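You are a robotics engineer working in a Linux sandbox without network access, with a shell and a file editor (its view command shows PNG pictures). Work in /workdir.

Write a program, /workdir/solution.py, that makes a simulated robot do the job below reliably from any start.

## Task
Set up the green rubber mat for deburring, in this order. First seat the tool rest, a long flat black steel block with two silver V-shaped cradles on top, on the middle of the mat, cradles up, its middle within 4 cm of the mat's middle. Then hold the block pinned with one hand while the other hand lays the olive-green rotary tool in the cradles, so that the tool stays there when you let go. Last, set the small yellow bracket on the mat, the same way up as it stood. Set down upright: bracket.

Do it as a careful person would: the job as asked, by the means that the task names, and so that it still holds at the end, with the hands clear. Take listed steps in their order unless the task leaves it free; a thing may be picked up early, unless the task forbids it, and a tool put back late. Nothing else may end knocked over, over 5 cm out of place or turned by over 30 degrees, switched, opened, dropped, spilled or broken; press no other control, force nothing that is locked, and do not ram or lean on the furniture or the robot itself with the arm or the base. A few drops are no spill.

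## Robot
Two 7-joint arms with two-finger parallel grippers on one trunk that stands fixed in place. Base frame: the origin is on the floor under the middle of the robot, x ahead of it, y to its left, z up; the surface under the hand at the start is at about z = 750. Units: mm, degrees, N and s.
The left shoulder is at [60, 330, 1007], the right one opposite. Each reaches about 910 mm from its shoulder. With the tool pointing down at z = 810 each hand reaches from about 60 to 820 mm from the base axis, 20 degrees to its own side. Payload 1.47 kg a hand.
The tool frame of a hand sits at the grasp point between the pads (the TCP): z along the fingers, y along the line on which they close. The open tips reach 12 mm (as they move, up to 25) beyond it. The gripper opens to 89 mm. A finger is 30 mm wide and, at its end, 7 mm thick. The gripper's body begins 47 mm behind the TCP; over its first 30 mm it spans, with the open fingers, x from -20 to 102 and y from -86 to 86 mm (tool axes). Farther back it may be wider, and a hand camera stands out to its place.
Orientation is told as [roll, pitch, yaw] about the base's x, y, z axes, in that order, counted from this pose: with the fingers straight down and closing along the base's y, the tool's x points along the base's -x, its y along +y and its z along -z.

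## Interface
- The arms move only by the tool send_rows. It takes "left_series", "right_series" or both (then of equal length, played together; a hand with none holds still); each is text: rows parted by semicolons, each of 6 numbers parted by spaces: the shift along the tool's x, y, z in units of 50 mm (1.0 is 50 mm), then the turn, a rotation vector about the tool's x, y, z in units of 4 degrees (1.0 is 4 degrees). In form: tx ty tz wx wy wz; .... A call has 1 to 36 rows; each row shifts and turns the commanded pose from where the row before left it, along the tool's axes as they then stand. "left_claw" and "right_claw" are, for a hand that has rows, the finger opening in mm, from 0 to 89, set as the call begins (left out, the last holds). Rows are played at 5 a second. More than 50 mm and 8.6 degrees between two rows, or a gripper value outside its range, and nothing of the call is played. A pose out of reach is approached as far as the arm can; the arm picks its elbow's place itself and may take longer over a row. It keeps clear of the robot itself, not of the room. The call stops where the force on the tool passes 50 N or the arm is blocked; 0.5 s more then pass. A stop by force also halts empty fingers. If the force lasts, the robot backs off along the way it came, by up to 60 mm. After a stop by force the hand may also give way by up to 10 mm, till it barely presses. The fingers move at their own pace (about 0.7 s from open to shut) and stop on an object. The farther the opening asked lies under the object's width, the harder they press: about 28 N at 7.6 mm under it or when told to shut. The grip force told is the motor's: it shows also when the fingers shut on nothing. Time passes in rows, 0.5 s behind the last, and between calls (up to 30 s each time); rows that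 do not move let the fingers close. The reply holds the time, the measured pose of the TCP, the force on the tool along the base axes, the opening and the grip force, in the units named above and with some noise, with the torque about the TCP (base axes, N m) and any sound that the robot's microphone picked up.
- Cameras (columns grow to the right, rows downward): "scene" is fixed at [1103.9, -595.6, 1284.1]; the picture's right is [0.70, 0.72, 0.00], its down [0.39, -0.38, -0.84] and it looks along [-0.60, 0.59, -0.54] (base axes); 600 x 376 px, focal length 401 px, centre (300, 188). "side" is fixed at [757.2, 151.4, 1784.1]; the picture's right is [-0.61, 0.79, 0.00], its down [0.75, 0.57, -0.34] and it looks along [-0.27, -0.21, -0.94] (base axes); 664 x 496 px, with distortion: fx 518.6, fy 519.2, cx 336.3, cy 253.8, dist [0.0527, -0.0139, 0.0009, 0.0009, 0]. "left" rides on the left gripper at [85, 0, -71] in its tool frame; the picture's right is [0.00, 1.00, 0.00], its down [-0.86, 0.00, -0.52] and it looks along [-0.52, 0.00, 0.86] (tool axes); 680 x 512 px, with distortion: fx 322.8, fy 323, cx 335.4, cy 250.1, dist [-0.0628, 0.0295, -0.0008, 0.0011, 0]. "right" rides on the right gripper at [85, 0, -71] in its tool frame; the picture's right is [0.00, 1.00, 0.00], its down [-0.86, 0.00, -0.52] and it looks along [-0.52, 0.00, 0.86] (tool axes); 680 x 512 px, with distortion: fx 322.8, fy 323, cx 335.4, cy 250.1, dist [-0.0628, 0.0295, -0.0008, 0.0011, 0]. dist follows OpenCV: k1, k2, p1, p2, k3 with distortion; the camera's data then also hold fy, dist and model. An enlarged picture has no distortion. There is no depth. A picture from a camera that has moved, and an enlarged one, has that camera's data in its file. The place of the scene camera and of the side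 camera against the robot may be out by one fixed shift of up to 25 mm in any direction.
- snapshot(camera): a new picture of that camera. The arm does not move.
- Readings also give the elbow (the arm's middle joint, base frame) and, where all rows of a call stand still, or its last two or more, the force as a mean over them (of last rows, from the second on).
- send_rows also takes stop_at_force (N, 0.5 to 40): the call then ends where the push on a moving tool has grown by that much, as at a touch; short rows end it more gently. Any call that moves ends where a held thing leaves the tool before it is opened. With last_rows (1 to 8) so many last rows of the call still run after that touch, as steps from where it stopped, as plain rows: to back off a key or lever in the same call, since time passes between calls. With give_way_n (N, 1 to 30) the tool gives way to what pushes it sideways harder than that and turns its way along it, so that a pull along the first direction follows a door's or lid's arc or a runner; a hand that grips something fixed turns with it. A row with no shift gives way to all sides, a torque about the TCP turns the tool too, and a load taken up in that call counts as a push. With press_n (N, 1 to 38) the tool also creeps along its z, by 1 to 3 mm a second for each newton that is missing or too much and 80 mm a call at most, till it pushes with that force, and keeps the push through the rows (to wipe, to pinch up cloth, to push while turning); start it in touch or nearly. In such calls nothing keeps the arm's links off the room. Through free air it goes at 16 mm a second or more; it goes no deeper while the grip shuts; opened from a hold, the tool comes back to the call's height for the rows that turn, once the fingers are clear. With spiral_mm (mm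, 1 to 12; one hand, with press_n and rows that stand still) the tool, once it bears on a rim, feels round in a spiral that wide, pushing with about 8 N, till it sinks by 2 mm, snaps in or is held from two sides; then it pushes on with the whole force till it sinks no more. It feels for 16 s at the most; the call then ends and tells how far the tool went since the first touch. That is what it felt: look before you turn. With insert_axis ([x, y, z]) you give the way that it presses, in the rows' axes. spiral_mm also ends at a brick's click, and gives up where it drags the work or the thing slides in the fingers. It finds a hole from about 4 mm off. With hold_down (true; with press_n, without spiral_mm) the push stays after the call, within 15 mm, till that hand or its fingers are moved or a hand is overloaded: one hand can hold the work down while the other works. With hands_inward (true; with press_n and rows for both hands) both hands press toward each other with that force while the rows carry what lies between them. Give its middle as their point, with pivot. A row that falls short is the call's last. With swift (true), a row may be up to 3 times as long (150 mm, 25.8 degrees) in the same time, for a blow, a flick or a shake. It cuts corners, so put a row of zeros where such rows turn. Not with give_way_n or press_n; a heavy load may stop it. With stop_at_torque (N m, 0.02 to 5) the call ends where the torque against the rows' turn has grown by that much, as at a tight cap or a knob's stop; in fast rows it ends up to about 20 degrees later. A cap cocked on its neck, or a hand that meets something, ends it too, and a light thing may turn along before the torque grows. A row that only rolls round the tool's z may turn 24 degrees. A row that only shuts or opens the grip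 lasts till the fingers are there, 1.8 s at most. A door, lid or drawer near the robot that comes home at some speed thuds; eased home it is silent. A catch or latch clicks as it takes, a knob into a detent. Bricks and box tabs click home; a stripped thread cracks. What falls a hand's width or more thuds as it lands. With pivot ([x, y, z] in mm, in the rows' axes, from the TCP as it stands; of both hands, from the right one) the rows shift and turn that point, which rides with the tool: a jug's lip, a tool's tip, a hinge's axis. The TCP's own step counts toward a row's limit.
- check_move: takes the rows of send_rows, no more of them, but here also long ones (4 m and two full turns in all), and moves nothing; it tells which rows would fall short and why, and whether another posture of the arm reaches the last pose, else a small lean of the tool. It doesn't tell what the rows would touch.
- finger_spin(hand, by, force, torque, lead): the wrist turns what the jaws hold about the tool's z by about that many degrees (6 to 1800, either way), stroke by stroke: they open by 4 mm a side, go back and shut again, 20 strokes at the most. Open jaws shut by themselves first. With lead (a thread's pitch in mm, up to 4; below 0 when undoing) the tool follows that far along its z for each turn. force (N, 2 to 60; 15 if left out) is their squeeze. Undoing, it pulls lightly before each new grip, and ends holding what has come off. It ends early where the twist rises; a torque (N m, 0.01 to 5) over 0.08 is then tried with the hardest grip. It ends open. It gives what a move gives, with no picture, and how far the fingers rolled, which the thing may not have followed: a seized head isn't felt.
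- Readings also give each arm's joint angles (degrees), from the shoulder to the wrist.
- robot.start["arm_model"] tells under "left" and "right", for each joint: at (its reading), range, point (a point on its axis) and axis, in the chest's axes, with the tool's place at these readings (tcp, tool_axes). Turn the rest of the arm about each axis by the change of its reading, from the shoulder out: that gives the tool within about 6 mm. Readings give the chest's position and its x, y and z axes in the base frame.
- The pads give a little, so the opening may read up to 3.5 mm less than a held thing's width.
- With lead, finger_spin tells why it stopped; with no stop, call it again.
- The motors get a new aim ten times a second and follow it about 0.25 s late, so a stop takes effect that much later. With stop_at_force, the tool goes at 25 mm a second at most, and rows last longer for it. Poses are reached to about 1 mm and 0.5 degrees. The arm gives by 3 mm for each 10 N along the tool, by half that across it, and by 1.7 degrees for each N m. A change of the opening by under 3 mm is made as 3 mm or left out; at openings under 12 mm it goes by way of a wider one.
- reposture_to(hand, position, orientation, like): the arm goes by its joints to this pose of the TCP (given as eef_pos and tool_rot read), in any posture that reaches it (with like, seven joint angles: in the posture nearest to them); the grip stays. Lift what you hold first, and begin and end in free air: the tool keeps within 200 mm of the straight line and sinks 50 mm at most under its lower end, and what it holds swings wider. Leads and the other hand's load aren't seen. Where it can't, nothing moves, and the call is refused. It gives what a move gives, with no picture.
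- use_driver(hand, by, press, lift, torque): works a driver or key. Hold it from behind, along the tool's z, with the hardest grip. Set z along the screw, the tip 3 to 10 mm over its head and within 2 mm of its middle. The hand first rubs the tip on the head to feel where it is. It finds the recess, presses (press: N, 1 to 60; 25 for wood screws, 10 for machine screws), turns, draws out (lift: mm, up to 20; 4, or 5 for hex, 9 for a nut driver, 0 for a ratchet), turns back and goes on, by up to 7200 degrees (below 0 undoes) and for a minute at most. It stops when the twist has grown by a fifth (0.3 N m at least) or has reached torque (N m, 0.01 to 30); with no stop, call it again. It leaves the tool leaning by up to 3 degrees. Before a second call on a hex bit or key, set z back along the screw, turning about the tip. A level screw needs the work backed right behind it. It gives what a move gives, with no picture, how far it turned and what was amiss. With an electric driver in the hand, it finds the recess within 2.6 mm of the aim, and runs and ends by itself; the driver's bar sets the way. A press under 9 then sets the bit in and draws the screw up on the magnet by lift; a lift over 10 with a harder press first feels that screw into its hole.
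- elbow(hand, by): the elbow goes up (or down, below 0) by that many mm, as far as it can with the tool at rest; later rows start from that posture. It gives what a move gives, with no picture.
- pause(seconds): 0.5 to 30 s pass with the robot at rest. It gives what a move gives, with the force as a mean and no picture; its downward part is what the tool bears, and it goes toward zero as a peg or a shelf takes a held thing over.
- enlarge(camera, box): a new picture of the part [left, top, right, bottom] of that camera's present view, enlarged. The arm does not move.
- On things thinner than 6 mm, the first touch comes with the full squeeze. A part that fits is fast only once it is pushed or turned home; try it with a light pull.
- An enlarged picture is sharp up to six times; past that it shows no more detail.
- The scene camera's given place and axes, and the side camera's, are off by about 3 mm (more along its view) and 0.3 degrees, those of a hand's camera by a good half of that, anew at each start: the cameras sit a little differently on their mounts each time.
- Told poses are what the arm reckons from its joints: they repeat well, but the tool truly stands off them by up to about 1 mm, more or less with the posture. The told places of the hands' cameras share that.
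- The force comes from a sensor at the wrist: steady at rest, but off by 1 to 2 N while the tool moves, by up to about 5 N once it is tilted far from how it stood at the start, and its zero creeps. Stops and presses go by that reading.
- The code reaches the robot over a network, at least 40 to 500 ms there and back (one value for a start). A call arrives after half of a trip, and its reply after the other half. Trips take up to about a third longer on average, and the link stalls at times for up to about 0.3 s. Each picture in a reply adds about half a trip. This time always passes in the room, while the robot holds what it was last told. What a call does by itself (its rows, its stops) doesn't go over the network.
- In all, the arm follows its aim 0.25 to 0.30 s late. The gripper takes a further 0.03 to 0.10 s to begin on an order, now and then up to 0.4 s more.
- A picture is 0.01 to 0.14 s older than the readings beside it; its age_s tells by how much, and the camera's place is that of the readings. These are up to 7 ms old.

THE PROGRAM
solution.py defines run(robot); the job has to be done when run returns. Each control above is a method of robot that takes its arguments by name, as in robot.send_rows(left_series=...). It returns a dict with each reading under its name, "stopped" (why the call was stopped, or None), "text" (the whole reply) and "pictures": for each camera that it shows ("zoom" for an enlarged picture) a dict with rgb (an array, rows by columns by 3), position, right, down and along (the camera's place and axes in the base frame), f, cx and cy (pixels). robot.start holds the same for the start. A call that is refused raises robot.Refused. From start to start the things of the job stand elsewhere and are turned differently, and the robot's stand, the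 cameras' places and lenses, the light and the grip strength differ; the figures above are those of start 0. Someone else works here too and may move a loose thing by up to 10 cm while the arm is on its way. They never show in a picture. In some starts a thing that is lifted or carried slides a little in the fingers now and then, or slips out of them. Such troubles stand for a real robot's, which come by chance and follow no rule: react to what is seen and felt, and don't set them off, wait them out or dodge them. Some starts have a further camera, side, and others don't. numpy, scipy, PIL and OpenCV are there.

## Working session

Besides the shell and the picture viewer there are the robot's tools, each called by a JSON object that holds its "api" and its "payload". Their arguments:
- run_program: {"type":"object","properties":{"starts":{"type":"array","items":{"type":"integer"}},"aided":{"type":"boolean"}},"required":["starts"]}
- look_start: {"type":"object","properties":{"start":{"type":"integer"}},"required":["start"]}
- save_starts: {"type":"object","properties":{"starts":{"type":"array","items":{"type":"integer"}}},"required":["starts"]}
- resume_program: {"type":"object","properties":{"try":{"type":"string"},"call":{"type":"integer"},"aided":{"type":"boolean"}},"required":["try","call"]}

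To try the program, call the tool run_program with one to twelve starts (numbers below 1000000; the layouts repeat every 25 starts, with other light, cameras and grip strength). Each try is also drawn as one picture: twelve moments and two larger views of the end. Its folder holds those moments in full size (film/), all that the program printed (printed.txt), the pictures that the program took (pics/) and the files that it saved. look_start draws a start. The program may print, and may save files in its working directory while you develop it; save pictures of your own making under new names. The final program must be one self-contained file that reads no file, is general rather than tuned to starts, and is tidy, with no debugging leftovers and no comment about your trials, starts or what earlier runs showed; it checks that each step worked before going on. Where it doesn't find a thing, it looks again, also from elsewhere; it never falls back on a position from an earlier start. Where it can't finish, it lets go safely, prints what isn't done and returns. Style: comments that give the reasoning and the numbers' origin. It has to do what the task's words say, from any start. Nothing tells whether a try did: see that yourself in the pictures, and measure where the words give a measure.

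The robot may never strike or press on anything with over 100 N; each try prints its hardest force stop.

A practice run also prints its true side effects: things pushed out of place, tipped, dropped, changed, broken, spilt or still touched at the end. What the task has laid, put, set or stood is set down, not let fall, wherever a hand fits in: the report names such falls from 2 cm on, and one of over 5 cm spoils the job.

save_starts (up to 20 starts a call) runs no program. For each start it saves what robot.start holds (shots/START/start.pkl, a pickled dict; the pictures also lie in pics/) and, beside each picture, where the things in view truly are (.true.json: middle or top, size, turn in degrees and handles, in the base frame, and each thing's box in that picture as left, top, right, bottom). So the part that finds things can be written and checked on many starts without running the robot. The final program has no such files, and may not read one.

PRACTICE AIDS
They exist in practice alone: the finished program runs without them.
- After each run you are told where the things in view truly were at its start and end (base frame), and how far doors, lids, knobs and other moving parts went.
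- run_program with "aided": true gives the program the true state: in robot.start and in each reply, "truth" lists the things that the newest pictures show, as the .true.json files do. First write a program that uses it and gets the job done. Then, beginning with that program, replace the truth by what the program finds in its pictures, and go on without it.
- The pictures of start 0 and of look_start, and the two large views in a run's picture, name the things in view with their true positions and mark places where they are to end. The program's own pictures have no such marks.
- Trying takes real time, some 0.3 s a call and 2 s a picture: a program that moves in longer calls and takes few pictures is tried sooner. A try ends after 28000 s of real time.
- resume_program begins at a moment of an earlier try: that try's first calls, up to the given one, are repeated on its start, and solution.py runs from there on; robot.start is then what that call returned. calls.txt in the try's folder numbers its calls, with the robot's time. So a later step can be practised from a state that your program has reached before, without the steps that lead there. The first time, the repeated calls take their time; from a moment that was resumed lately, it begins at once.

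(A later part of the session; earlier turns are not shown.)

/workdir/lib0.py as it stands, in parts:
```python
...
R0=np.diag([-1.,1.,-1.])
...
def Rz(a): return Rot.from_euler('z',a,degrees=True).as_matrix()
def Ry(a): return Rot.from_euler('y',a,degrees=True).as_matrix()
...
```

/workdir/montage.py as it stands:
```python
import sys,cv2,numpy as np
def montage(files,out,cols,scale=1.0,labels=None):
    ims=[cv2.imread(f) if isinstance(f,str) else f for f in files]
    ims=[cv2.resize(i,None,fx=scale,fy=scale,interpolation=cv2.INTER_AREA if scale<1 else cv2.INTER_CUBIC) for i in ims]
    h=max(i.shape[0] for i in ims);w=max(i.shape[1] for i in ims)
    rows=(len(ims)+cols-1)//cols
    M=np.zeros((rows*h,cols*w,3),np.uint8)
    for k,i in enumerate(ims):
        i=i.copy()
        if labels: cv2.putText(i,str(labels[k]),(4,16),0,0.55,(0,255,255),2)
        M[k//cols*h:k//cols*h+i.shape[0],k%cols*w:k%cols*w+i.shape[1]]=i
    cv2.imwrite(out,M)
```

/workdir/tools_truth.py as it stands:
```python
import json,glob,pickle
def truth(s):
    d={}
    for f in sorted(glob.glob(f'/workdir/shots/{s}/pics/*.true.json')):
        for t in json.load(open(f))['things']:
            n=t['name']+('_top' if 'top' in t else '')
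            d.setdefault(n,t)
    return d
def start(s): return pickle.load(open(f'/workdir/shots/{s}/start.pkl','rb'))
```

{"api": "run_program", "payload": {"starts": [11]}}

```text
start 11: the program ran to its end; ended at 34 s after 20 calls; force stops 0; side effects: none; picture: runs/005_start11/film.png
truly, at the start (base frame, mm): iron rest middle [340.0, -12.0, 774.0], turned -19.0 degrees; green craft mat middle [595.0, 22.0, 751.0], turned -90.0 degrees; rotary tool middle [358.0, 140.0, 769.0], turned -90.0 degrees; iron rest top [340.0, -12.0, 778.0], turned -19.0 degrees; rough bracket middle [432.0, 327.0, 771.0], turned -99.0 degrees; rotary tool power switch middle [364.0, 140.0, 793.0], turned to -7.0 degrees (shut -7.0, open 7.0); grinding stone middle [264.0, 140.0, 767.0], turned to 0.0 degrees (shut 0.0, open 360.0); filament tube middle [606.0, -394.0, 1097.0]; computer mouse middle [415.0, -328.0, 765.0], turned -96.0 degrees; feeder tube middle [755.0, -335.0, 1129.0]
truly, at the end (base frame, mm): iron rest middle [340.0, -12.0, 774.0], turned -19.0 degrees; green craft mat middle [595.0, 22.0, 751.0], turned -90.0 degrees; rotary tool middle [358.0, 140.0, 769.0], turned -90.0 degrees; iron rest top [340.0, -12.0, 778.0], turned -19.0 degrees; rough bracket middle [432.0, 327.0, 771.0], turned -99.0 degrees; rotary tool power switch middle [364.0, 140.0, 793.0], turned to -7.0 degrees (shut -7.0, open 7.0); grinding stone middle [264.0, 140.0, 767.0], turned to 0.0 degrees (shut 0.0, open 360.0); usb cable middle [795.0, 375.0, 753.0]; computer mouse middle [415.0, -328.0, 765.0], turned -96.0 degrees; filament tube middle [606.0, -394.0, 1097.0]; feeder tube middle [755.0, -335.0, 1129.0]; orange test lead middle [794.0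, -260.0, 753.0]; usb stick middle [650.0, 580.0, 803.0], turned -90.0 degrees; usb hub middle [650.0, 580.0, 765.0], turned -90.0 degrees
truly, parts that move: rotary tool power switch turns from -7 (shut) to 7 (open) degrees: -7 at the start, -7 to -7 on the way, -7 at the end; grinding stone turns from 0 (shut) to 360 (open) degrees: 0 at the start, 0 to 0 on the way, 0 at the end; desk printer print head slides from 0 (shut) to 140 (open) mm: 0 at the start, 0 to 0 on the way, 0 at the end; desk printer gantry slides from 0 (shut) to 240 (open) mm: -0 at the start, -0 to -0 on the way, -0 at the end; belt tension knob turns from 0 (shut) to 360 (open) degrees: 0 at the start, 0 to 0 on the way, 0 at the end; desk printer bed slides from 0 (shut) to 110 (open) mm: 0 at the start, 0 to 0 on the way, 0 at the end; green organiser box left clip turns from 0 (shut) to 80 (open) degrees: 0 at the start, 0 to 0 on the way, 0 at the end
```

```bash
cd /workdir; sed -i "s#runs/004_start11#$(ls -d runs/* | tail -1)#" g.py; python3 g.py
```

```text
(no output)
```

View /workdir/v/a.png

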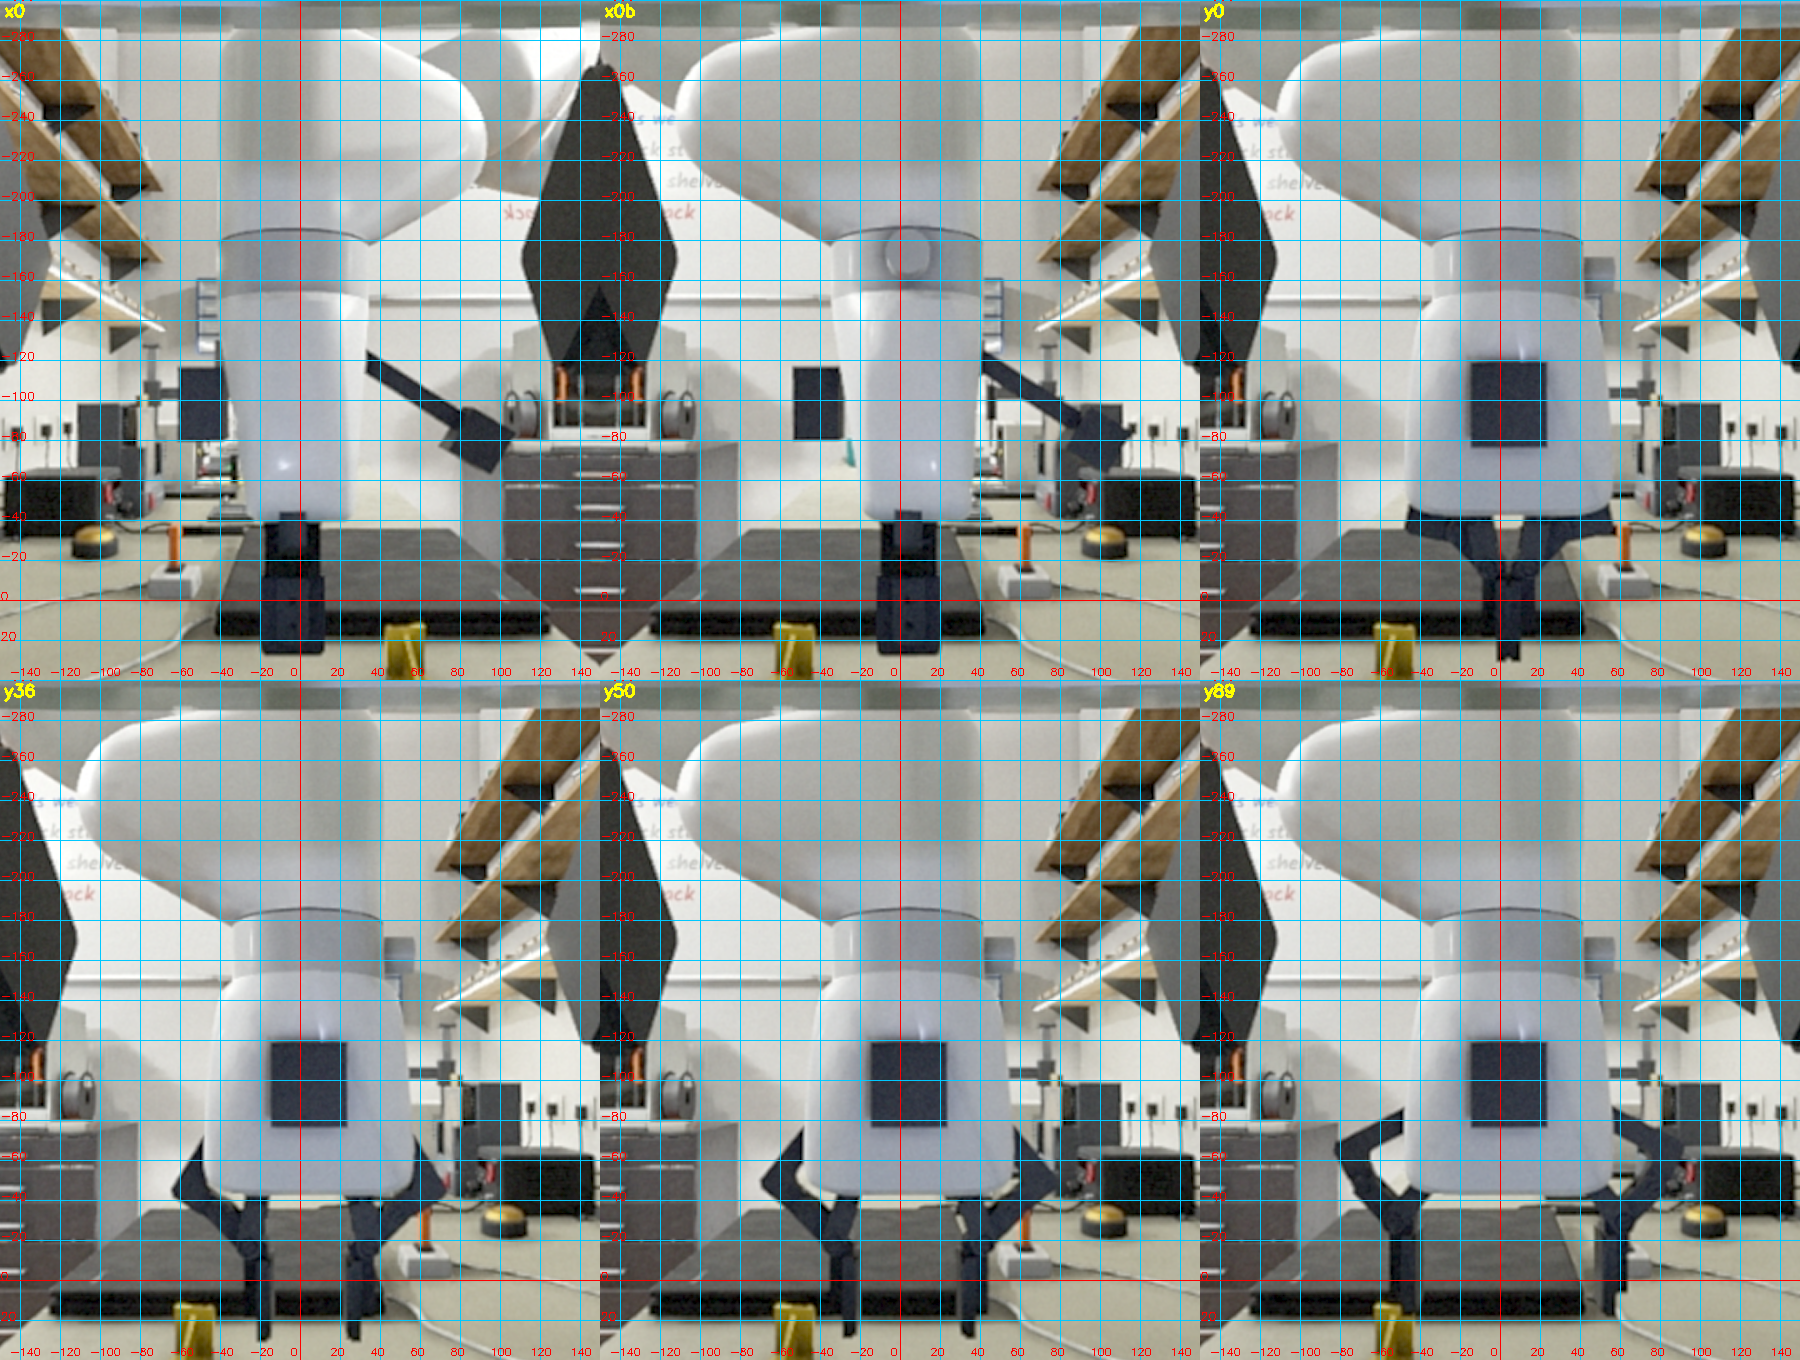

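```bash
cd /workdir; cat > plan.py <<'E'
from lib0 import *
from scipy.spatial import cKDTree
def hand(cam,lean):
    # cam: heading of the camera side; lean>0: wrist leans away from the camera side
    return Rz(cam-180)@Ry(lean)@R0
def reach(h,p,R):
    S=np.array([60,330 if h=='L' else -330,1007.]);d=S-(p-246.7*R[:,2]);a=d@R[:,2]
    return np.hypot(np.sqrt(d@d-a*a)-76,a)
def box(x,y,z,s=4):
    g=np.meshgrid(*[np.linspace(a,b,max(2,int((b-a)/s)+1)) for a,b in (x,y,z)]);return np.stack([k.ravel() for k in g],1)
def cyl(r,z):
    a,zz=np.meshgrid(np.radians(np.arange(0,360,8)),np.arange(z[0],z[1],5));return np.stack([r*np.cos(a).ravel(),r*np.sin(a).ravel(),zz.ravel()],1)
def cloud(w):
    P=[box((-25,25),(-52,52),(-80,-45)),box((-33,33),(-52,52),(-155,-80)),box((-56,-30),(-18,18),(-120,-80)),box((70,108),(-18,18),(-98,-66)),box((35,70),(-10,10),(-125,-92)),cyl(42,(-290,-155))]
    for s in (1,-1):
        f=box((-15,15),(w/2,w/2+13),(-20,24));l=box((-9,9),(w/2,max(52,w/2+50)),(-70,-28));P+=[f*[1,s,1],l*[1,s,1]]
    return np.vstack(P)
print(hand(0,30).round(2))
for al in (15,20,25,30):
  for pl in (20,25,30,35):
    RL=hand(0,al);RP=hand(0,-pl)
    L=cloud(56)@RL.T+[-8,0,58]
    Rr=cloud(0)@RP.T;Rr+=np.array([67,0,8])-RP@np.array([15,0,24])
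    T=box((-55,55),(-18,18),(36,95))
    print(al,pl,'hands',cKDTree(L).query(Rr)[0].min().round(),'tool',cKDTree(T).query(Rr)[0].min().round(),'cam h',(box((70,108),(-18,18),(-98,-66))@RP.T+np.array([67,0,8])-RP@np.array([15,0,24]))[:,2].min().round())
for m in [(745,-128),(745,-78),(745,-28),(745,-178),(695,-178),(695,-28),(695,22),(595,-178),(545,-28)]:
  for ax in (-60,-70,-80):
    c=np.array([m[0]-22,m[1],752.]);u=np.array([np.cos(np.radians(ax)),np.sin(np.radians(ax)),0])
    print(m,ax,'place',[int(reach('R',c+[0,0,22],hand(ax,l))) for l in (0,)],'lay',[int(reach('L',c-8*u+[0,0,58],hand(ax,l))) for l in (20,25,30,35)],'pin',[int(reach('R',c+67*u+[0,0,8]-hand(ax,-l)@np.array([15,0,24]),hand(ax,-l))) for l in (25,30)],
     'pin-100',[int(reach('R',c+67*u+[0,0,8]-hand(-100,-l)@np.array([15,0,24]),hand(-100,-l))) for l in (25,30)])
E
python3 plan.py
```

```text
[[ 0.87  0.    0.5 ]
 [ 0.   -1.    0.  ]
 [ 0.5   0.   -0.87]]
15 20 hands 0.0 tool 1.0 cam h 61.0
15 25 hands 0.0 tool 1.0 cam h 50.0
15 30 hands 1.0 tool 1.0 cam h 39.0
15 35 hands 1.0 tool 1.0 cam h 28.0
20 20 hands 0.0 tool 1.0 cam h 61.0
20 25 hands 0.0 tool 1.0 cam h 50.0
20 30 hands 1.0 tool 1.0 cam h 39.0
20 35 hands 11.0 tool 1.0 cam h 28.0
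25 20 hands 0.0 tool 1.0 cam h 61.0
25 25 hands 1.0 tool 1.0 cam h 50.0
25 30 hands 11.0 tool 1.0 cam h 39.0
25 35 hands 22.0 tool 1.0 cam h 28.0
30 20 hands 1.0 tool 1.0 cam h 61.0
30 25 hands 10.0 tool 1.0 cam h 50.0
30 30 hands 22.0 tool 1.0 cam h 39.0
30 35 hands 33.0 tool 1.0 cam h 28.0
(745, -128) -60 place [617] lay [651, 635, 621, 608] pin [674, 684] pin-100 [604, 600]
(745, -128) -70 place [617] lay [659, 645, 632, 621] pin [646, 653] pin-100 [593, 589]
(745, -128) -80 place [617] lay [669, 658, 647, 637] pin [617, 620] pin-100 [582, 578]
(745, -78) -60 place [633] lay [626, 610, 596, 584] pin [679, 688] pin-100 [610, 604]
(745, -78) -70 place [633] lay [635, 621, 609, 598] pin [650, 656] pin-100 [599, 593]
(745, -78) -80 place [633] lay [646, 635, 625, 616] pin [621, 623] pin-100 [587, 581]
(745, -28) -60 place [652] lay [603, 589, 575, 563] pin [687, 695] pin-100 [619, 611]
(745, -28) -70 place [652] lay [613, 600, 589, 579] pin [658, 662] pin-100 [607, 600]
(745, -28) -80 place [652] lay [625, 615, 606, 598] pin [629, 629] pin-100 [596, 588]
(745, -178) -60 place [604] lay [678, 662, 647, 635] pin [672, 684] pin-100 [603, 600]
(745, -178) -70 place [604] lay [686, 671, 658, 646] pin [645, 653] pin-100 [592, 589]
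(745, -178) -80 place [604] lay [696, 683, 672, 661] pin [616, 621] pin-100 [581, 578]
(695, -178) -60 place [555] lay [638, 621, 607, 594] pin [622, 634] pin-100 [553, 550]
(695, -178) -70 place [555] lay [645, 630, 616, 604] pin [595, 603] pin-100 [542, 539]
(695, -178) -80 place [555] lay [654, 641, 629, 619] pin [566, 571] pin-100 [531, 528]
(695, -28) -60 place [607] lay [558, 543, 530, 518] pin [639, 646] pin-100 [570, 562]
(695, -28) -70 place [607] lay [568, 555, 543, 532] pin [609, 613] pin-100 [559, 551]
(695, -28) -80 place [607] lay [579, 569, 559, 551] pin [580, 580] pin-100 [547, 539]
(695, 22) -60 place [631] lay [537, 523, 510, 499] pin [651, 656] pin-100 [583, 575]
(695, 22) -70 place [631] lay [548, 536, 525, 515] pin [622, 623] pin-100 [572, 563]
(695, 22) -80 place [631] lay [560, 551, 542, 535] pin [592, 590] pin-100 [560, 551]
(595, -178) -60 place [459] lay [561, 544, 529, 516] pin [522, 534] pin-100 [453, 450]
(595, -178) -70 place [459] lay [567, 551, 537, 524] pin [495, 503] pin-100 [442, 439]
(595, -178) -80 place [459] lay [575, 561, 548, 537] pin [466, 471] pin-100 [431, 428]
(545, -28) -60 place [476] lay [428, 412, 398, 386] pin [493, 499] pin-100 [425, 417]
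(545, -28) -70 place [476] lay [436, 422, 409, 397] pin [464, 466] pin-100 [414, 405]
(545, -28) -80 place [476] lay [446, 434, 423, 414] pin [434, 433] pin-100 [402, 394]
```

```bash
cd /workdir; cat > stats.py <<'E'
from tools_truth import *
import numpy as np,cv2
import matplotlib
E
cat > stats.py <<'E'
from tools_truth import *
import numpy as np,cv2
def proj(p,X):
    d=np.asarray(X,float)-p['position'];x=d@p['right']/(d@p['along']);y=d@p['down']/(d@p['along'])
    if 'dist' in p:
        k1,k2,p1,p2,k3=p['dist'];r=x*x+y*y;s=1+k1*r+k2*r*r
        x,y=x*s+2*p1*x*y+p2*(r+2*x*x),y*s+p1*(r+2*y*y)+2*p2*x*y
    return np.stack([p['cx']+p['f']*x,p['cy']+p.get('fy',p['f'])*y],-1)
def samp(p,X):
    u=proj(p,X).round().astype(int);ok=(u[:,0]>0)&(u[:,0]<679)&(u[:,1]>0)&(u[:,1]<295)
    return p['rgb'][u[ok,1],u[ok,0]].astype(float)
g=lambda x,y,z:np.stack([k.ravel() for k in np.meshgrid(x,y,z)],1)
rows={k:[] for k in ['mat','table','tool','plate','brk']}
plot=np.full((900,900,3),255,np.uint8);plot2=plot.copy()
col={'mat':(160,160,0),'table':(150,150,150),'tool':(0,160,0),'plate':(0,0,0),'brk':(0,190,255)}
for s in range(40):
    d=truth(s);st=start(s);m=np.array(d['green craft mat']['centre'])*[1,1,0]
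    for c in ('left','right'):
        p=st['pictures'][c]
        S={'mat':samp(p,m+g(np.arange(-140,150,7),np.arange(-220,220,7),[752])),
           'table':samp(p,m+g(np.arange(-300,100,7),[-300,-285,270,400],[750])),
           'tool':samp(p,np.array(d['rotary tool']['centre'])+g([-35,-30,-25,-20,45,50,55],[-8,-4,0,4,8],[18])),
           'plate':samp(p,np.array(d['iron rest']['centre'])+g(range(-12,12,3),range(-12,12,3),[-16])),
           'brk':samp(p,np.array(d['rough bracket']['centre'])+g([-6,0,6],[-6,0,6],[-8,-4]))}
        for k,v in S.items():
            if len(v)>8:
                q=np.median(v,0);rows[k].append(q)
                f=lambda q:np.log((q+4)[[0,2]]/(q[1]+4))
                a=f(q);cv2.circle(plot,(int(600+a[0]*300),int(200-a[1]*300)),3,col[k],-1)
                if len(S['mat'])>8:
                    a=f(q)-f(np.median(S['mat'],0));cv2.circle(plot2,(int(300+a[0]*300),int(200-a[1]*300)),3,col[k],-1)
for k,v in rows.items():
    v=np.array(v);l=np.log((v[:,[0,2]]+4)/(v[:,1:2]+4));print(k,len(v),np.percentile(v,[0,50,100],axis=0).round().tolist(),np.percentile(l,[0,5,50,95,100],axis=0).round(2).T.tolist())
cv2.imwrite('v/a.png',cv2.resize(np.hstack([plot,plot2]),None,fx=.6,fy=.6,interpolation=cv2.INTER_AREA))
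E
python3 stats.py; python3 -c "
from montage import *
montage([f'shots/{s}/pics/000_left.png' for s in range(4,40)],'v/b.png',6,0.42,list(range(4,40)))"
```

```text
mat 79 [[19.0, 52.0, 42.0], [39.0, 81.0, 68.0], [68.0, 119.0, 103.0]] [[-0.98, -0.9, -0.68, -0.56, -0.49], [-0.25, -0.2, -0.12, -0.04, -0.03]]
table 80 [[84.0, 85.0, 66.0], [119.0, 112.0, 90.0], [166.0, 162.0, 138.0]] [[-0.02, -0.0, 0.04, 0.09, 0.15], [-0.34, -0.29, -0.22, -0.15, -0.12]]
tool 67 [[44.0, 50.0, 21.0], [64.0, 76.0, 39.0], [94.0, 112.0, 66.0]] [[-0.25, -0.21, -0.16, -0.1, -0.05], [-0.77, -0.71, -0.63, -0.47, -0.43]]
plate 50 [[14.0, 14.0, 13.0], [30.0, 30.0, 30.0], [95.0, 98.0, 93.0]] [[-0.09, -0.07, 0.0, 0.09, 0.15], [-0.17, -0.1, 0.0, 0.11, 0.16]]
brk 44 [[44.0, 24.0, 1.0], [116.0, 88.0, 14.0], [186.0, 148.0, 63.0]] [[0.06, 0.1, 0.25, 0.37, 0.53], [-2.2, -1.98, -1.66, -0.77, -0.52]]
```

View /workdir/v/b.png

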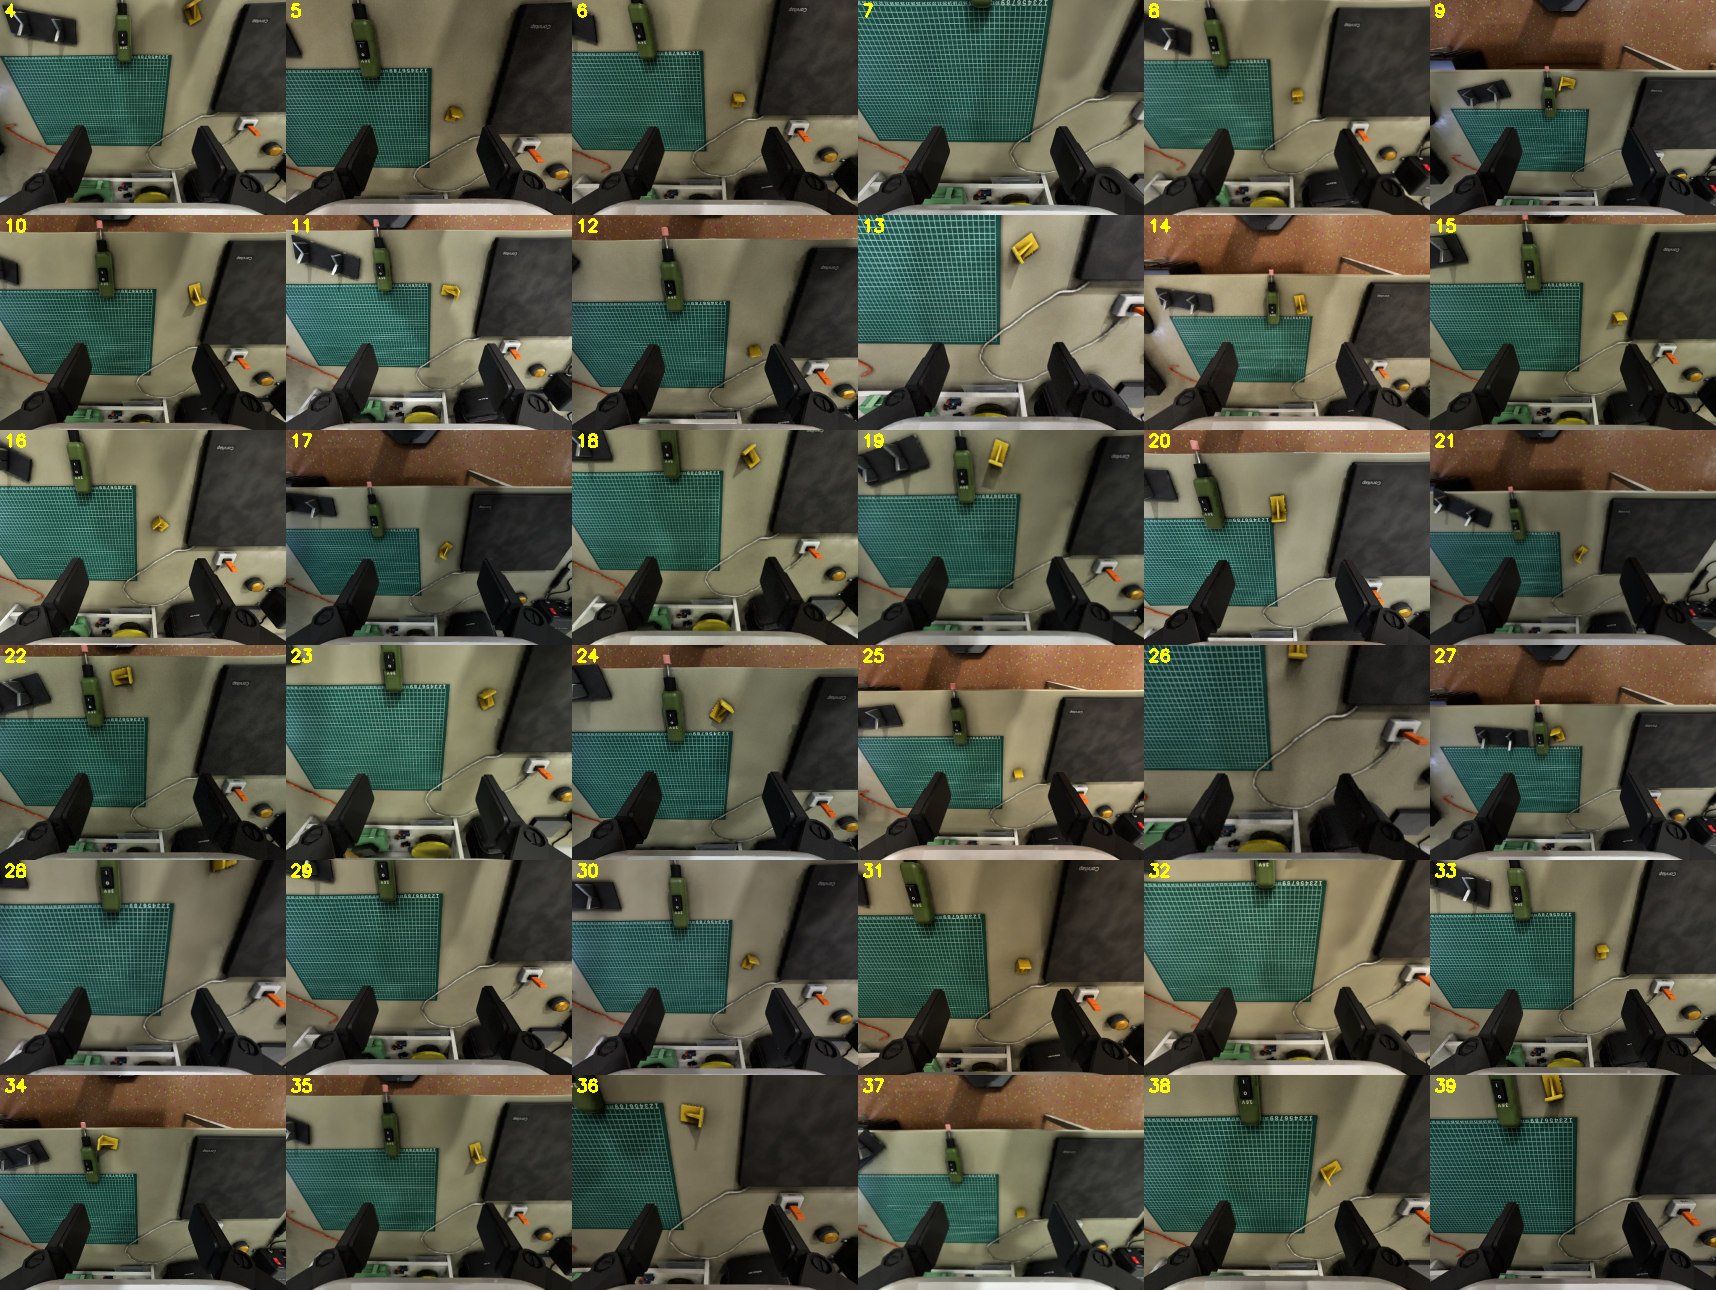

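```bash
cd /workdir; cat > lib1.py <<'E'
import numpy as np, cv2, pickle, time
from scipy.spatial.transform import Rotation as Rot
R0=np.diag([-1.,1.,-1.])
def rot(rpy): return Rot.from_euler('xyz',rpy,degrees=True).as_matrix()@R0
def unit(a): return np.array([np.cos(np.radians(a)),np.sin(np.radians(a)),0])
def wrap(a,mid=0): return (a-mid+180)%360-180+mid
UP=np.array([0,0,1.])
def reach(w): return np.interp(w,[0,30,45,60,75,89],[24,24.6,23.1,20.8,16.7,12])
class Hand:
    def __init__(s,robot,name,last,pics): s.r=robot; s.n=name; s.last=last; s.mid=145 if name=='left' else -145; s.pics=pics
    def get(s,k): return np.array(s.last[s.n+'_'+k],float)
    def ang(s):
        a=s.get('tool_rot'); a[2]=wrap(a[2],s.mid); return a
    def rows(s,wps,step,turn):
        p,a=s.get('eef_pos'),s.ang(); out=[]
        for p1,head,lean in wps:
            a1=np.array([0,lean,wrap(head+180,s.mid)])
            n=max(1,int(np.ceil(max(np.linalg.norm(p1-p)/step,np.linalg.norm(a1-a)/turn))))
            for i in range(n):
                R=rot(a+(a1-a)*i/n);R1=rot(a+(a1-a)*(i+1)/n)
                out.append(np.r_[R.T@(p1-p)/n/50,Rot.from_matrix(R.T@R1).as_rotvec(degrees=True)/4])
            p,a=np.array(p1,float),a1
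        return out
    def send(s,rows,claw=None,**kw):
        while rows:
            a={s.n+'_series':'; '.join(' '.join('%.4f'%v for v in r) for r in rows[:36])}; rows=rows[36:]
            if claw is not None: a[s.n+'_claw']=claw
            o=s.r.send_rows(**a,**kw); s.last.update(o)
            if o['stopped']: print('   STOP',s.n,o['stopped']); break
        return o
    def go(s,*wps,step=45,turn=8,**kw):
        o=s.send(s.rows(wps,step,turn),**kw)
        e=np.linalg.norm(s.get('eef_pos')-wps[-1][0])
        if e>3 and not kw.get('stop_at_force'): print('   SHORT',s.n,e,o['text'].split('chest axes')[1][70:])
        return o
    def claw(s,w,**kw): return s.send([np.zeros(6)],claw=w,**kw)
    def say(s,t): print(t,'t',s.last['t'],s.get('eef_pos'),s.get('tool_rot'),'F',s.get('wrist_force'),'T',s.get('wrist_torque'),'w',s.get('grip_width'),s.get('gripper_force'),'J',s.get('joint angles'))
    def look(s,tag):
        o=s.r.snapshot(camera=s.n); s.last.update(o); p=dict(o['pictures'][s.n]); p['truth']=o.get('truth'); p['hand']=(s.get('eef_pos'),s.get('tool_rot'),s.get('grip_width'))
        s.pics.append((tag,p)); return {t['name']:t for t in o.get('truth',[]) if 'centre' in t}
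    def over(s,target,head,lean,dist):
        R=rot([0,lean,head+180]); return target-dist*(R@[-.515,0,.857])-R@[85,0,-71.],head,lean
E
cat > mk.sh <<'E'
#!/bin/bash
cat lib1.py $1 > solution.py
E
cat > ex3.py <<'E'
def run(robot):
    last=dict(robot.start);pics=[]
    try: job(robot,last,pics)
    finally: pickle.dump(pics,open('pics.pkl','wb'))
def job(robot,last,pics):
    L=Hand(robot,'left',last,pics);R=Hand(robot,'right',last,pics)
    T={t['name']:t for t in robot.start['truth'] if 'centre' in t}
    m=np.array(T['green craft mat']['centre'])*[1,1,0]
    R.go((m+[-270,-150,1050],180,0));L.go((m+[-270,200,1050],180,0))
    T.update(R.look('survey'));T.update(L.look('survey'))
    L.go((np.array([380,330,1000.]),270,0))
    def rest(): t=T['iron rest']; return np.array(t['centre'])*[1,1,0],t['yaw']+90
    def tool(): t=T['rotary tool']; return np.array(t['centre'])*[1,1,0]+11*unit(t['yaw']+90),t['yaw']+90
    def brk(): t=T['rough bracket']; return np.array(t['centre'])*[1,1,0],t['yaw']
    def show(tag,n): t=T[n]; print(tag,n,t['centre'],t['yaw'],t['tilt'],t['foot_top_z'])
    c,a=rest(); h=a if abs(wrap(a-90))<90 else a+180
    R.go(R.over(c+758*UP,h,10,240));T.update(R.look('rest_over'));show('over','iron rest')
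    c,a=rest(); h=a if abs(wrap(a-90))<90 else a+180
    R.go((c+835*UP,h,0),claw=80);T.update(R.look('rest_near'));show('near','iron rest')
    c,a=rest(); h=a if abs(wrap(a-90))<90 else a+180
    R.go((c+835*UP,h,0),(c+780*UP,h,0));R.go((c+758*UP,h,0),stop_at_force=4);R.say('touch')
    z=R.get('eef_pos')[2]-reach(80)+reach(60)+1
    R.go((c+z*UP,h,0));R.claw(0);R.say('grip')
    R.go((c+(z+14)*UP,h,0),step=8);R.say('lift');T.update(R.look('rest_held'));show('held','iron rest')
    ax=-70;goal=m+[-22,0,0];h2=h+wrap(ax-a,-90)
    R.go((np.array([m[0]-90,c[1],z+14]),h,0),(goal+(z+14)*UP,h2,0),step=25);R.say('carried');T.update(R.look('rest_held2'));show('held','iron rest')
    R.go((goal+(z-5)*UP,h2,0),stop_at_force=6);R.say('down');R.claw(80)
    R.go(R.over(goal+760*UP,h2,0,240)) if 0 else R.go((goal+850*UP,h2,0))
    T.update(R.look('rest_set'));show('set','iron rest')
    c,a=rest();u=unit(a)
    pinR=rot([0,-30,-90+180]);pin=c+77*u+760*UP-pinR@[15,0,24]
    R.go((pin+[0,-110,130],-90,-15),claw=0);T.update(R.look('pin_far'))
    mid=c-7.5*u
    L.go((mid-8*u+[-60,100,950],a,20),L.over(mid+780*UP,a,30,200));L.say('Llook');T.update(L.look('rest_left'))
    t,ta=tool()
    L.go((t+930*UP,ta,30),L.over(t+768*UP,ta,30,200));T.update(L.look('tool_over'));show('over','rotary tool');L.say('Lover')
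    R.go((pin+[0,-10,40],-90,-30),(pin+8*UP,-90,-30));T.update(R.look('pin_near'))
    R.go((pin-8*UP,-90,-30),stop_at_force=4);R.say('pin touch')
    o=R.send([np.zeros(6)]*5,press_n=12,hold_down=True,insert_axis=list(pinR.T@-UP));R.say('pin press');print(o['text'].split('chest axes')[1][70:])
    t,ta=tool();g=t-8*unit(ta)
    L.go((g+835*UP,ta,30),claw=62);T.update(L.look('tool_near'));show('near','rotary tool')
    t,ta=tool();g=t-8*unit(ta)
    L.go((g+835*UP,ta,30));L.go((g+782*UP,ta,30),stop_at_force=4);L.claw(0);L.say('grip')
    L.go((g+797*UP,ta,30),step=8);L.say('lift');T.update(L.look('tool_held'));show('held','rotary tool')
    g2=mid-8*u
    L.go((g+845*UP,ta,30),(g2-40*u+845*UP,a,30),(g2+840*UP,a,30),step=25);L.say('hover');T.update(L.look('tool_hover'));show('hover','rotary tool');R.say('pin');R.look('pin_hold')
    for cam in ('scene','side'): robot.snapshot(camera=cam)
    L.go((g2+810*UP,a,30),stop_at_force=4);L.say('down');T.update(L.look('tool_down'));show('down','rotary tool')
    L.claw(56);T.update(L.look('tool_free'));show('free','rotary tool');R.say('pin')
    L.go((g2+880*UP,a,30),step=20);L.go(L.over(mid+780*UP,a,30,200));T.update(L.look('tool_laid'));show('laid','rotary tool');show('laid','iron rest')
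    R.go((pin+[0,-30,60],-90,-30),step=20);R.go((pin+[-50,-100,170],-90,-10),(np.array([380,-280,980]),-90,0))
    b,ba=brk();h=ba if abs(wrap(ba+60))<90 else ba+180
    L.go((b+930*UP,h,0),L.over(b+770*UP,h,15,200));T.update(L.look('brk_over'));show('over','rough bracket')
    b,ba=brk();h=ba if abs(wrap(ba+60))<90 else ba+180;g=b-6*unit(ba)
    L.go((g+835*UP,h,0),claw=52);T.update(L.look('brk_near'));show('near','rough bracket')
    b,ba=brk();h=ba if abs(wrap(ba+60))<90 else ba+180;g=b-6*unit(ba)
    L.go((g+835*UP,h,0));L.go((g+777*UP,h,0),stop_at_force=4);L.claw(0);L.say('grip')
    L.go((g+791*UP,h,0),step=8);T.update(L.look('brk_held'))
    q=m+[-120,185,0]
    L.go((q+791*UP,h,0),step=25);T.update(L.look('brk_held2'));L.go((q+770*UP,h,0),stop_at_force=3);L.say('down');L.claw(52)
    L.go((q+850*UP,h,0),step=20);L.go(L.over(q+770*UP,h,15,200));T.update(L.look('brk_set'));show('set','rough bracket')
    L.go((np.array([380,300,1000.]),h,0))
E
./mk.sh ex3.py
```

```text
(no output)
```

{"api": "run_program", "payload": {"starts": [0], "aided": true}}

```text
start 0: the program ran to its end; ended at 94 s after 69 calls; force stops 0; side effects: none; picture: runs/006_start0/film.png
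truly, at the start (base frame, mm): iron rest middle [445.0, -176.0, 774.0], turned 5.0 degrees; green craft mat middle [695.0, -28.0, 751.0], turned -90.0 degrees; rotary tool middle [458.0, 90.0, 769.0], turned -90.0 degrees; iron rest top [445.0, -176.0, 778.0], turned 5.0 degrees; rough bracket middle [667.0, 280.0, 771.0], turned 9.0 degrees; rotary tool power switch middle [464.0, 90.0, 793.0], turned to -7.0 degrees (shut -7.0, open 7.0); grinding stone middle [364.0, 90.0, 767.0], turned to 0.0 degrees (shut 0.0, open 360.0); computer mouse middle [515.0, -378.0, 765.0], turned -96.0 degrees; filament tube middle [706.0, -444.0, 1097.0]
truly, at the end (base frame, mm): iron rest middle [450.0, -187.0, 774.0], turned 3.0 degrees; green craft mat middle [695.0, -28.0, 751.0], turned -90.0 degrees; rotary tool middle [466.0, 53.0, 769.0], turned -61.0 degrees; iron rest top [450.0, -187.0, 778.0], turned 3.0 degrees; rough bracket middle [591.0, 161.0, 773.0], turned 11.0 degrees; grinding stone middle [384.0, 7.0, 767.0], turned to -0.3 degrees (shut 0.0, open 360.0); rotary tool power switch middle [472.0, 56.0, 793.0], turned to -7.0 degrees (shut -7.0, open 7.0); computer mouse middle [515.0, -378.0, 765.0], turned -96.0 degrees; laptop lid middle [540.0, 570.0, 774.0], turned to -0.0 degrees (shut 0.0, open 115.0); laptop middle [540.0, 570.0, 758.0], turned -90.0 degrees
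truly, parts that move: rotary tool power switch turns from -7 (shut) to 7 (open) degrees: -7 at the start, -7 to -7 on the way, -7 at the end; grinding stone turns from 0 (shut) to 360 (open) degrees: 0 at the start, -0.3 to 0 on the way, -0.3 at the end; laptop lid turns from 0 (shut) to 115 (open) degrees: -0 at the start, -0 to -0 on the way, -0 at the end; green organiser box left clip turns from 0 (shut) to 80 (open) degrees: 0 at the start, 0 to 0 on the way, 0 at the end; green organiser box right clip turns from 0 (shut) to 80 (open) degrees: 0 at the start, 0 to 0 on the way, 0 at the end; blue spring clamp jaw turns from 0 (shut) to 38 (open) degrees: -0 at the start, -0 to -0 on the way, -0 at the end; belt tension knob turns from 0 (shut) to 360 (open) degrees: 0 at the start, 0 to 0 on the way, 0 at the end
0. ] T [-0.04 -0.02 -0.02] w 35.9 28.4 J [-89.7 -24.9 120.9 146.2 -37.5  -4.9  76.3]
lift t 58.6 [460.6  89.8 796.7] [   0.    30.1 -180. ] F [ 0.1  0.1 -2.5] T [-0.02  0.03 -0.02] w 35.9 28.2 J [-86.2 -21.8 117.4 146.7 -38.   -2.5  75.7]
held rotary tool [458.0, 90.0, 784.0] -90.0 2 [764.0, 803.0]
   STOP left stopped in row 6 (left hand): the held thing left the tool; the commanded pose is now the measured one
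   SHORT left 201.2651095751032 n row 6 (left hand): the held thing left the tool; the commanded pose is now the measured one
hover t 60.8 [459.7   9.3 845.7] [   0.2   29.8 -155.5] F [0.4 0.1 0. ] T [0.   0.05 0.01] w 0.0 22.9 J [-78.1 -23.8 123.1 127.7 -17.1  30.6  87.5]
hover rotary tool [466.0, 53.0, 769.0] -61.0 1 [750.0, 789.0]
pin t 60.8 [438.9 -98.2 786.6] [ -0.4 -30.1  90.3] F [-2.8 -0.9 11.9] T [-0.19  0.   -0.04] w 0.0 22.4 J [114.2 -82.4 -99.3 137.6 -79.8  49.9 155.7]
   STOP left stopped in row 2 (left hand): the force on the tool changed by as much as was asked (hand on the other arm); the commanded pose now lies on the row's line, as far along as the tool got
down t 64.9 [456.6 -26.4 839.7] [   0.5   29.7 -142.4] F [-0.2 -0.1  0. ] T [ 0.02 -0.01  0.  ] w 0.0 22.7 J [-80.6 -33.  127.7 115.5  -6.2  42.3  94.2]
down rotary tool [466.0, 53.0, 769.0] -61.0 1 [750.0, 789.0]
free rotary tool [466.0, 53.0, 769.0] -61.0 1 [750.0, 789.0]
pin t 66.7 [439.  -98.2 786.6] [ -0.4 -30.2  90.3] F [-2.4 -2.  12.4] T [-0.17  0.02 -0.02] w 0.0 22.1 J [114.2 -82.4 -99.3 137.6 -79.8  49.9 155.8]
   SHORT left 150.77444759919965 
   SHORT left 175.5134735013028 
laid rotary tool [466.0, 53.0, 769.0] -61.0 1 [750.0, 789.0]
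laid iron rest [452.0, -186.0, 774.0] 3.0 0 [750.0, 798.0]
   SHORT right 60.84415268026941 
   SHORT right 261.61058847072684 
   SHORT left 17.98347542174637 
over rough bracket [667.0, 280.0, 771.0] 9.0 0 [750.0, 792.0]
near rough bracket [667.0, 280.0, 771.0] 9.0 0 [750.0, 792.0]
grip t 82.5 [660.3 279.8 776.3] [-1.000e-01 -1.000e-01 -1.712e+02] F [0.2 0.3 0. ] T [-0.04  0.02 -0.01] w 30.0 28.6 J [-148.2  -44.6  146.5   93.3   29.6   51.3   -4.2]
   STOP left stopped in row 1 (left hand): the force on the tool changed by as much as was asked; the commanded pose now lies on the row's line, as far along as the tool got
down t 87.6 [575.1 157.6 791.5] [   0.     0.  -171.2] F [0.1 0.1 0.1] T [-0.06  0.03 -0.01] w 30.0 27.5 J [-127.6  -33.6  142.8  109.7   27.9   45.8    8.6]
set rough bracket [591.0, 161.0, 773.0] 11.0 0 [752.0, 794.0]
```

```bash
cd /workdir; head -n 22 runs/006_start0/printed.txt | cut -c1-330
```

```text
over iron rest [445.0, -176.0, 774.0] 5.0 0 [750.0, 798.0]
near iron rest [445.0, -176.0, 774.0] 5.0 0 [750.0, 798.0]
   STOP right stopped in row 1 (right hand): the force on the tool changed by as much as was asked; the commanded pose now lies on the row's line, as far along as the tool got
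touch t 14.4 [ 445.2 -177.   765.7] [  0.    0.1 -85.3] F [-0.2 -0.5  2. ] T [-0.03  0.09  0.02] w 80.0 0.6 J [ 143.2  -23.  -124.6  138.7  -36.    33.   -47. ]
grip t 17.5 [ 444.5 -176.1  772.5] [  0.2  -0.3 -84.8] F [0.4 0.  0.5] T [ 0.32 -0.07 -0.03] w 60.1 28.1 J [ 141.9  -21.8 -122.7  138.9  -34.8   33.8  -47.9]
lift t 18.7 [ 446.2 -175.3  787.4] [ -0.1   0.1 -84.9] F [ 0.8 -0.7  0.7] T [0.09 0.1  0.  ] w 58.8 1.6 J [ 138.2  -20.1 -118.3  138.6  -31.    35.7  -50.8]
held iron rest [445.0, -176.0, 774.0] 5.0 0 [750.0, 798.0]
   STOP right stopped in row 1 (right hand): the held thing left the tool; the commanded pose is now the measured one
   SHORT right 266.1459275376912 n row 1 (right hand): the held thing left the tool; the commanded pose is now the measured one
carried t 19.8 [ 451.4 -175.4  785.9] [ -0.2   0.1 -84.8] F [-0.3  0.2  0.4] T [-0.02 -0.05  0.01] w 0.0 20.7 J [ 139.2  -21.4 -119.5  137.4  -32.    36.3  -50.4]
held iron rest [445.0, -176.0, 774.0] 5.0 0 [750.0, 798.0]
   STOP right stopped in row 11 (right hand): the force on the tool changed by as much as was asked; the commanded pose now lies on the row's line, as far along as the tool got
down t 26.6 [ 560.8 -102.8  776.7] [  -0.3    0.  -166. ] F [-0.1 -0.1  0.4] T [ 0.01 -0.01  0.01] w 0.0 20.6 J [ 161.4  -42.8 -131.2  106.9  -41.5   50.    37. ]
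set iron rest [445.0, -176.0, 774.0] 5.0 0 [750.0, 798.0]
   SHORT left 133.94225354557443 
Llook t 40.1 [ 396.  -111.4  937.7] [ -0.1  21.8 -85. ] F [ 0.1 -0.2 -0.6] T [0.05 0.   0.  ] w 88.8 0.1 J [ 29.3  43.4  45.8  69.5 -34.8 100.2 167.6]
over rotary tool [458.0, 90.0, 769.0] -90.0 1 [750.0, 788.0]
Lover t 44.1 [434.2  90.5 863.8] [   0.4   30.2 -179.6] F [0.3 0.  0. ] T [ 0.    0.05 -0.01] w 88.8 0.1 J [-27.7 -11.2  62.1 150.8 -37.5  11.9  71.7]
   STOP right stopped in row 1 (right hand): the force on the tool changed by as much as was asked; the commanded pose now lies on the row's line, as far along as the tool got
pin touch t 48.0 [438.8 -98.5 786.7] [ -0.2 -30.   90.2] F [-0.4  0.4  0.9] T [-0.12 -0.03 -0.02] w 0.0 22.4 J [114.2 -82.5 -99.1 137.5 -79.7  50.2 155.8]
pin press t 49.8 [438.7 -98.4 786.6] [ -0.4 -30.1  90.3] F [-2.7 -2.7 12.5] T [-0.2   0.06  0.  ] w 0.0 21.9 J [114.2 -82.4 -99.2 137.6 -79.8  50.  155.8]
```

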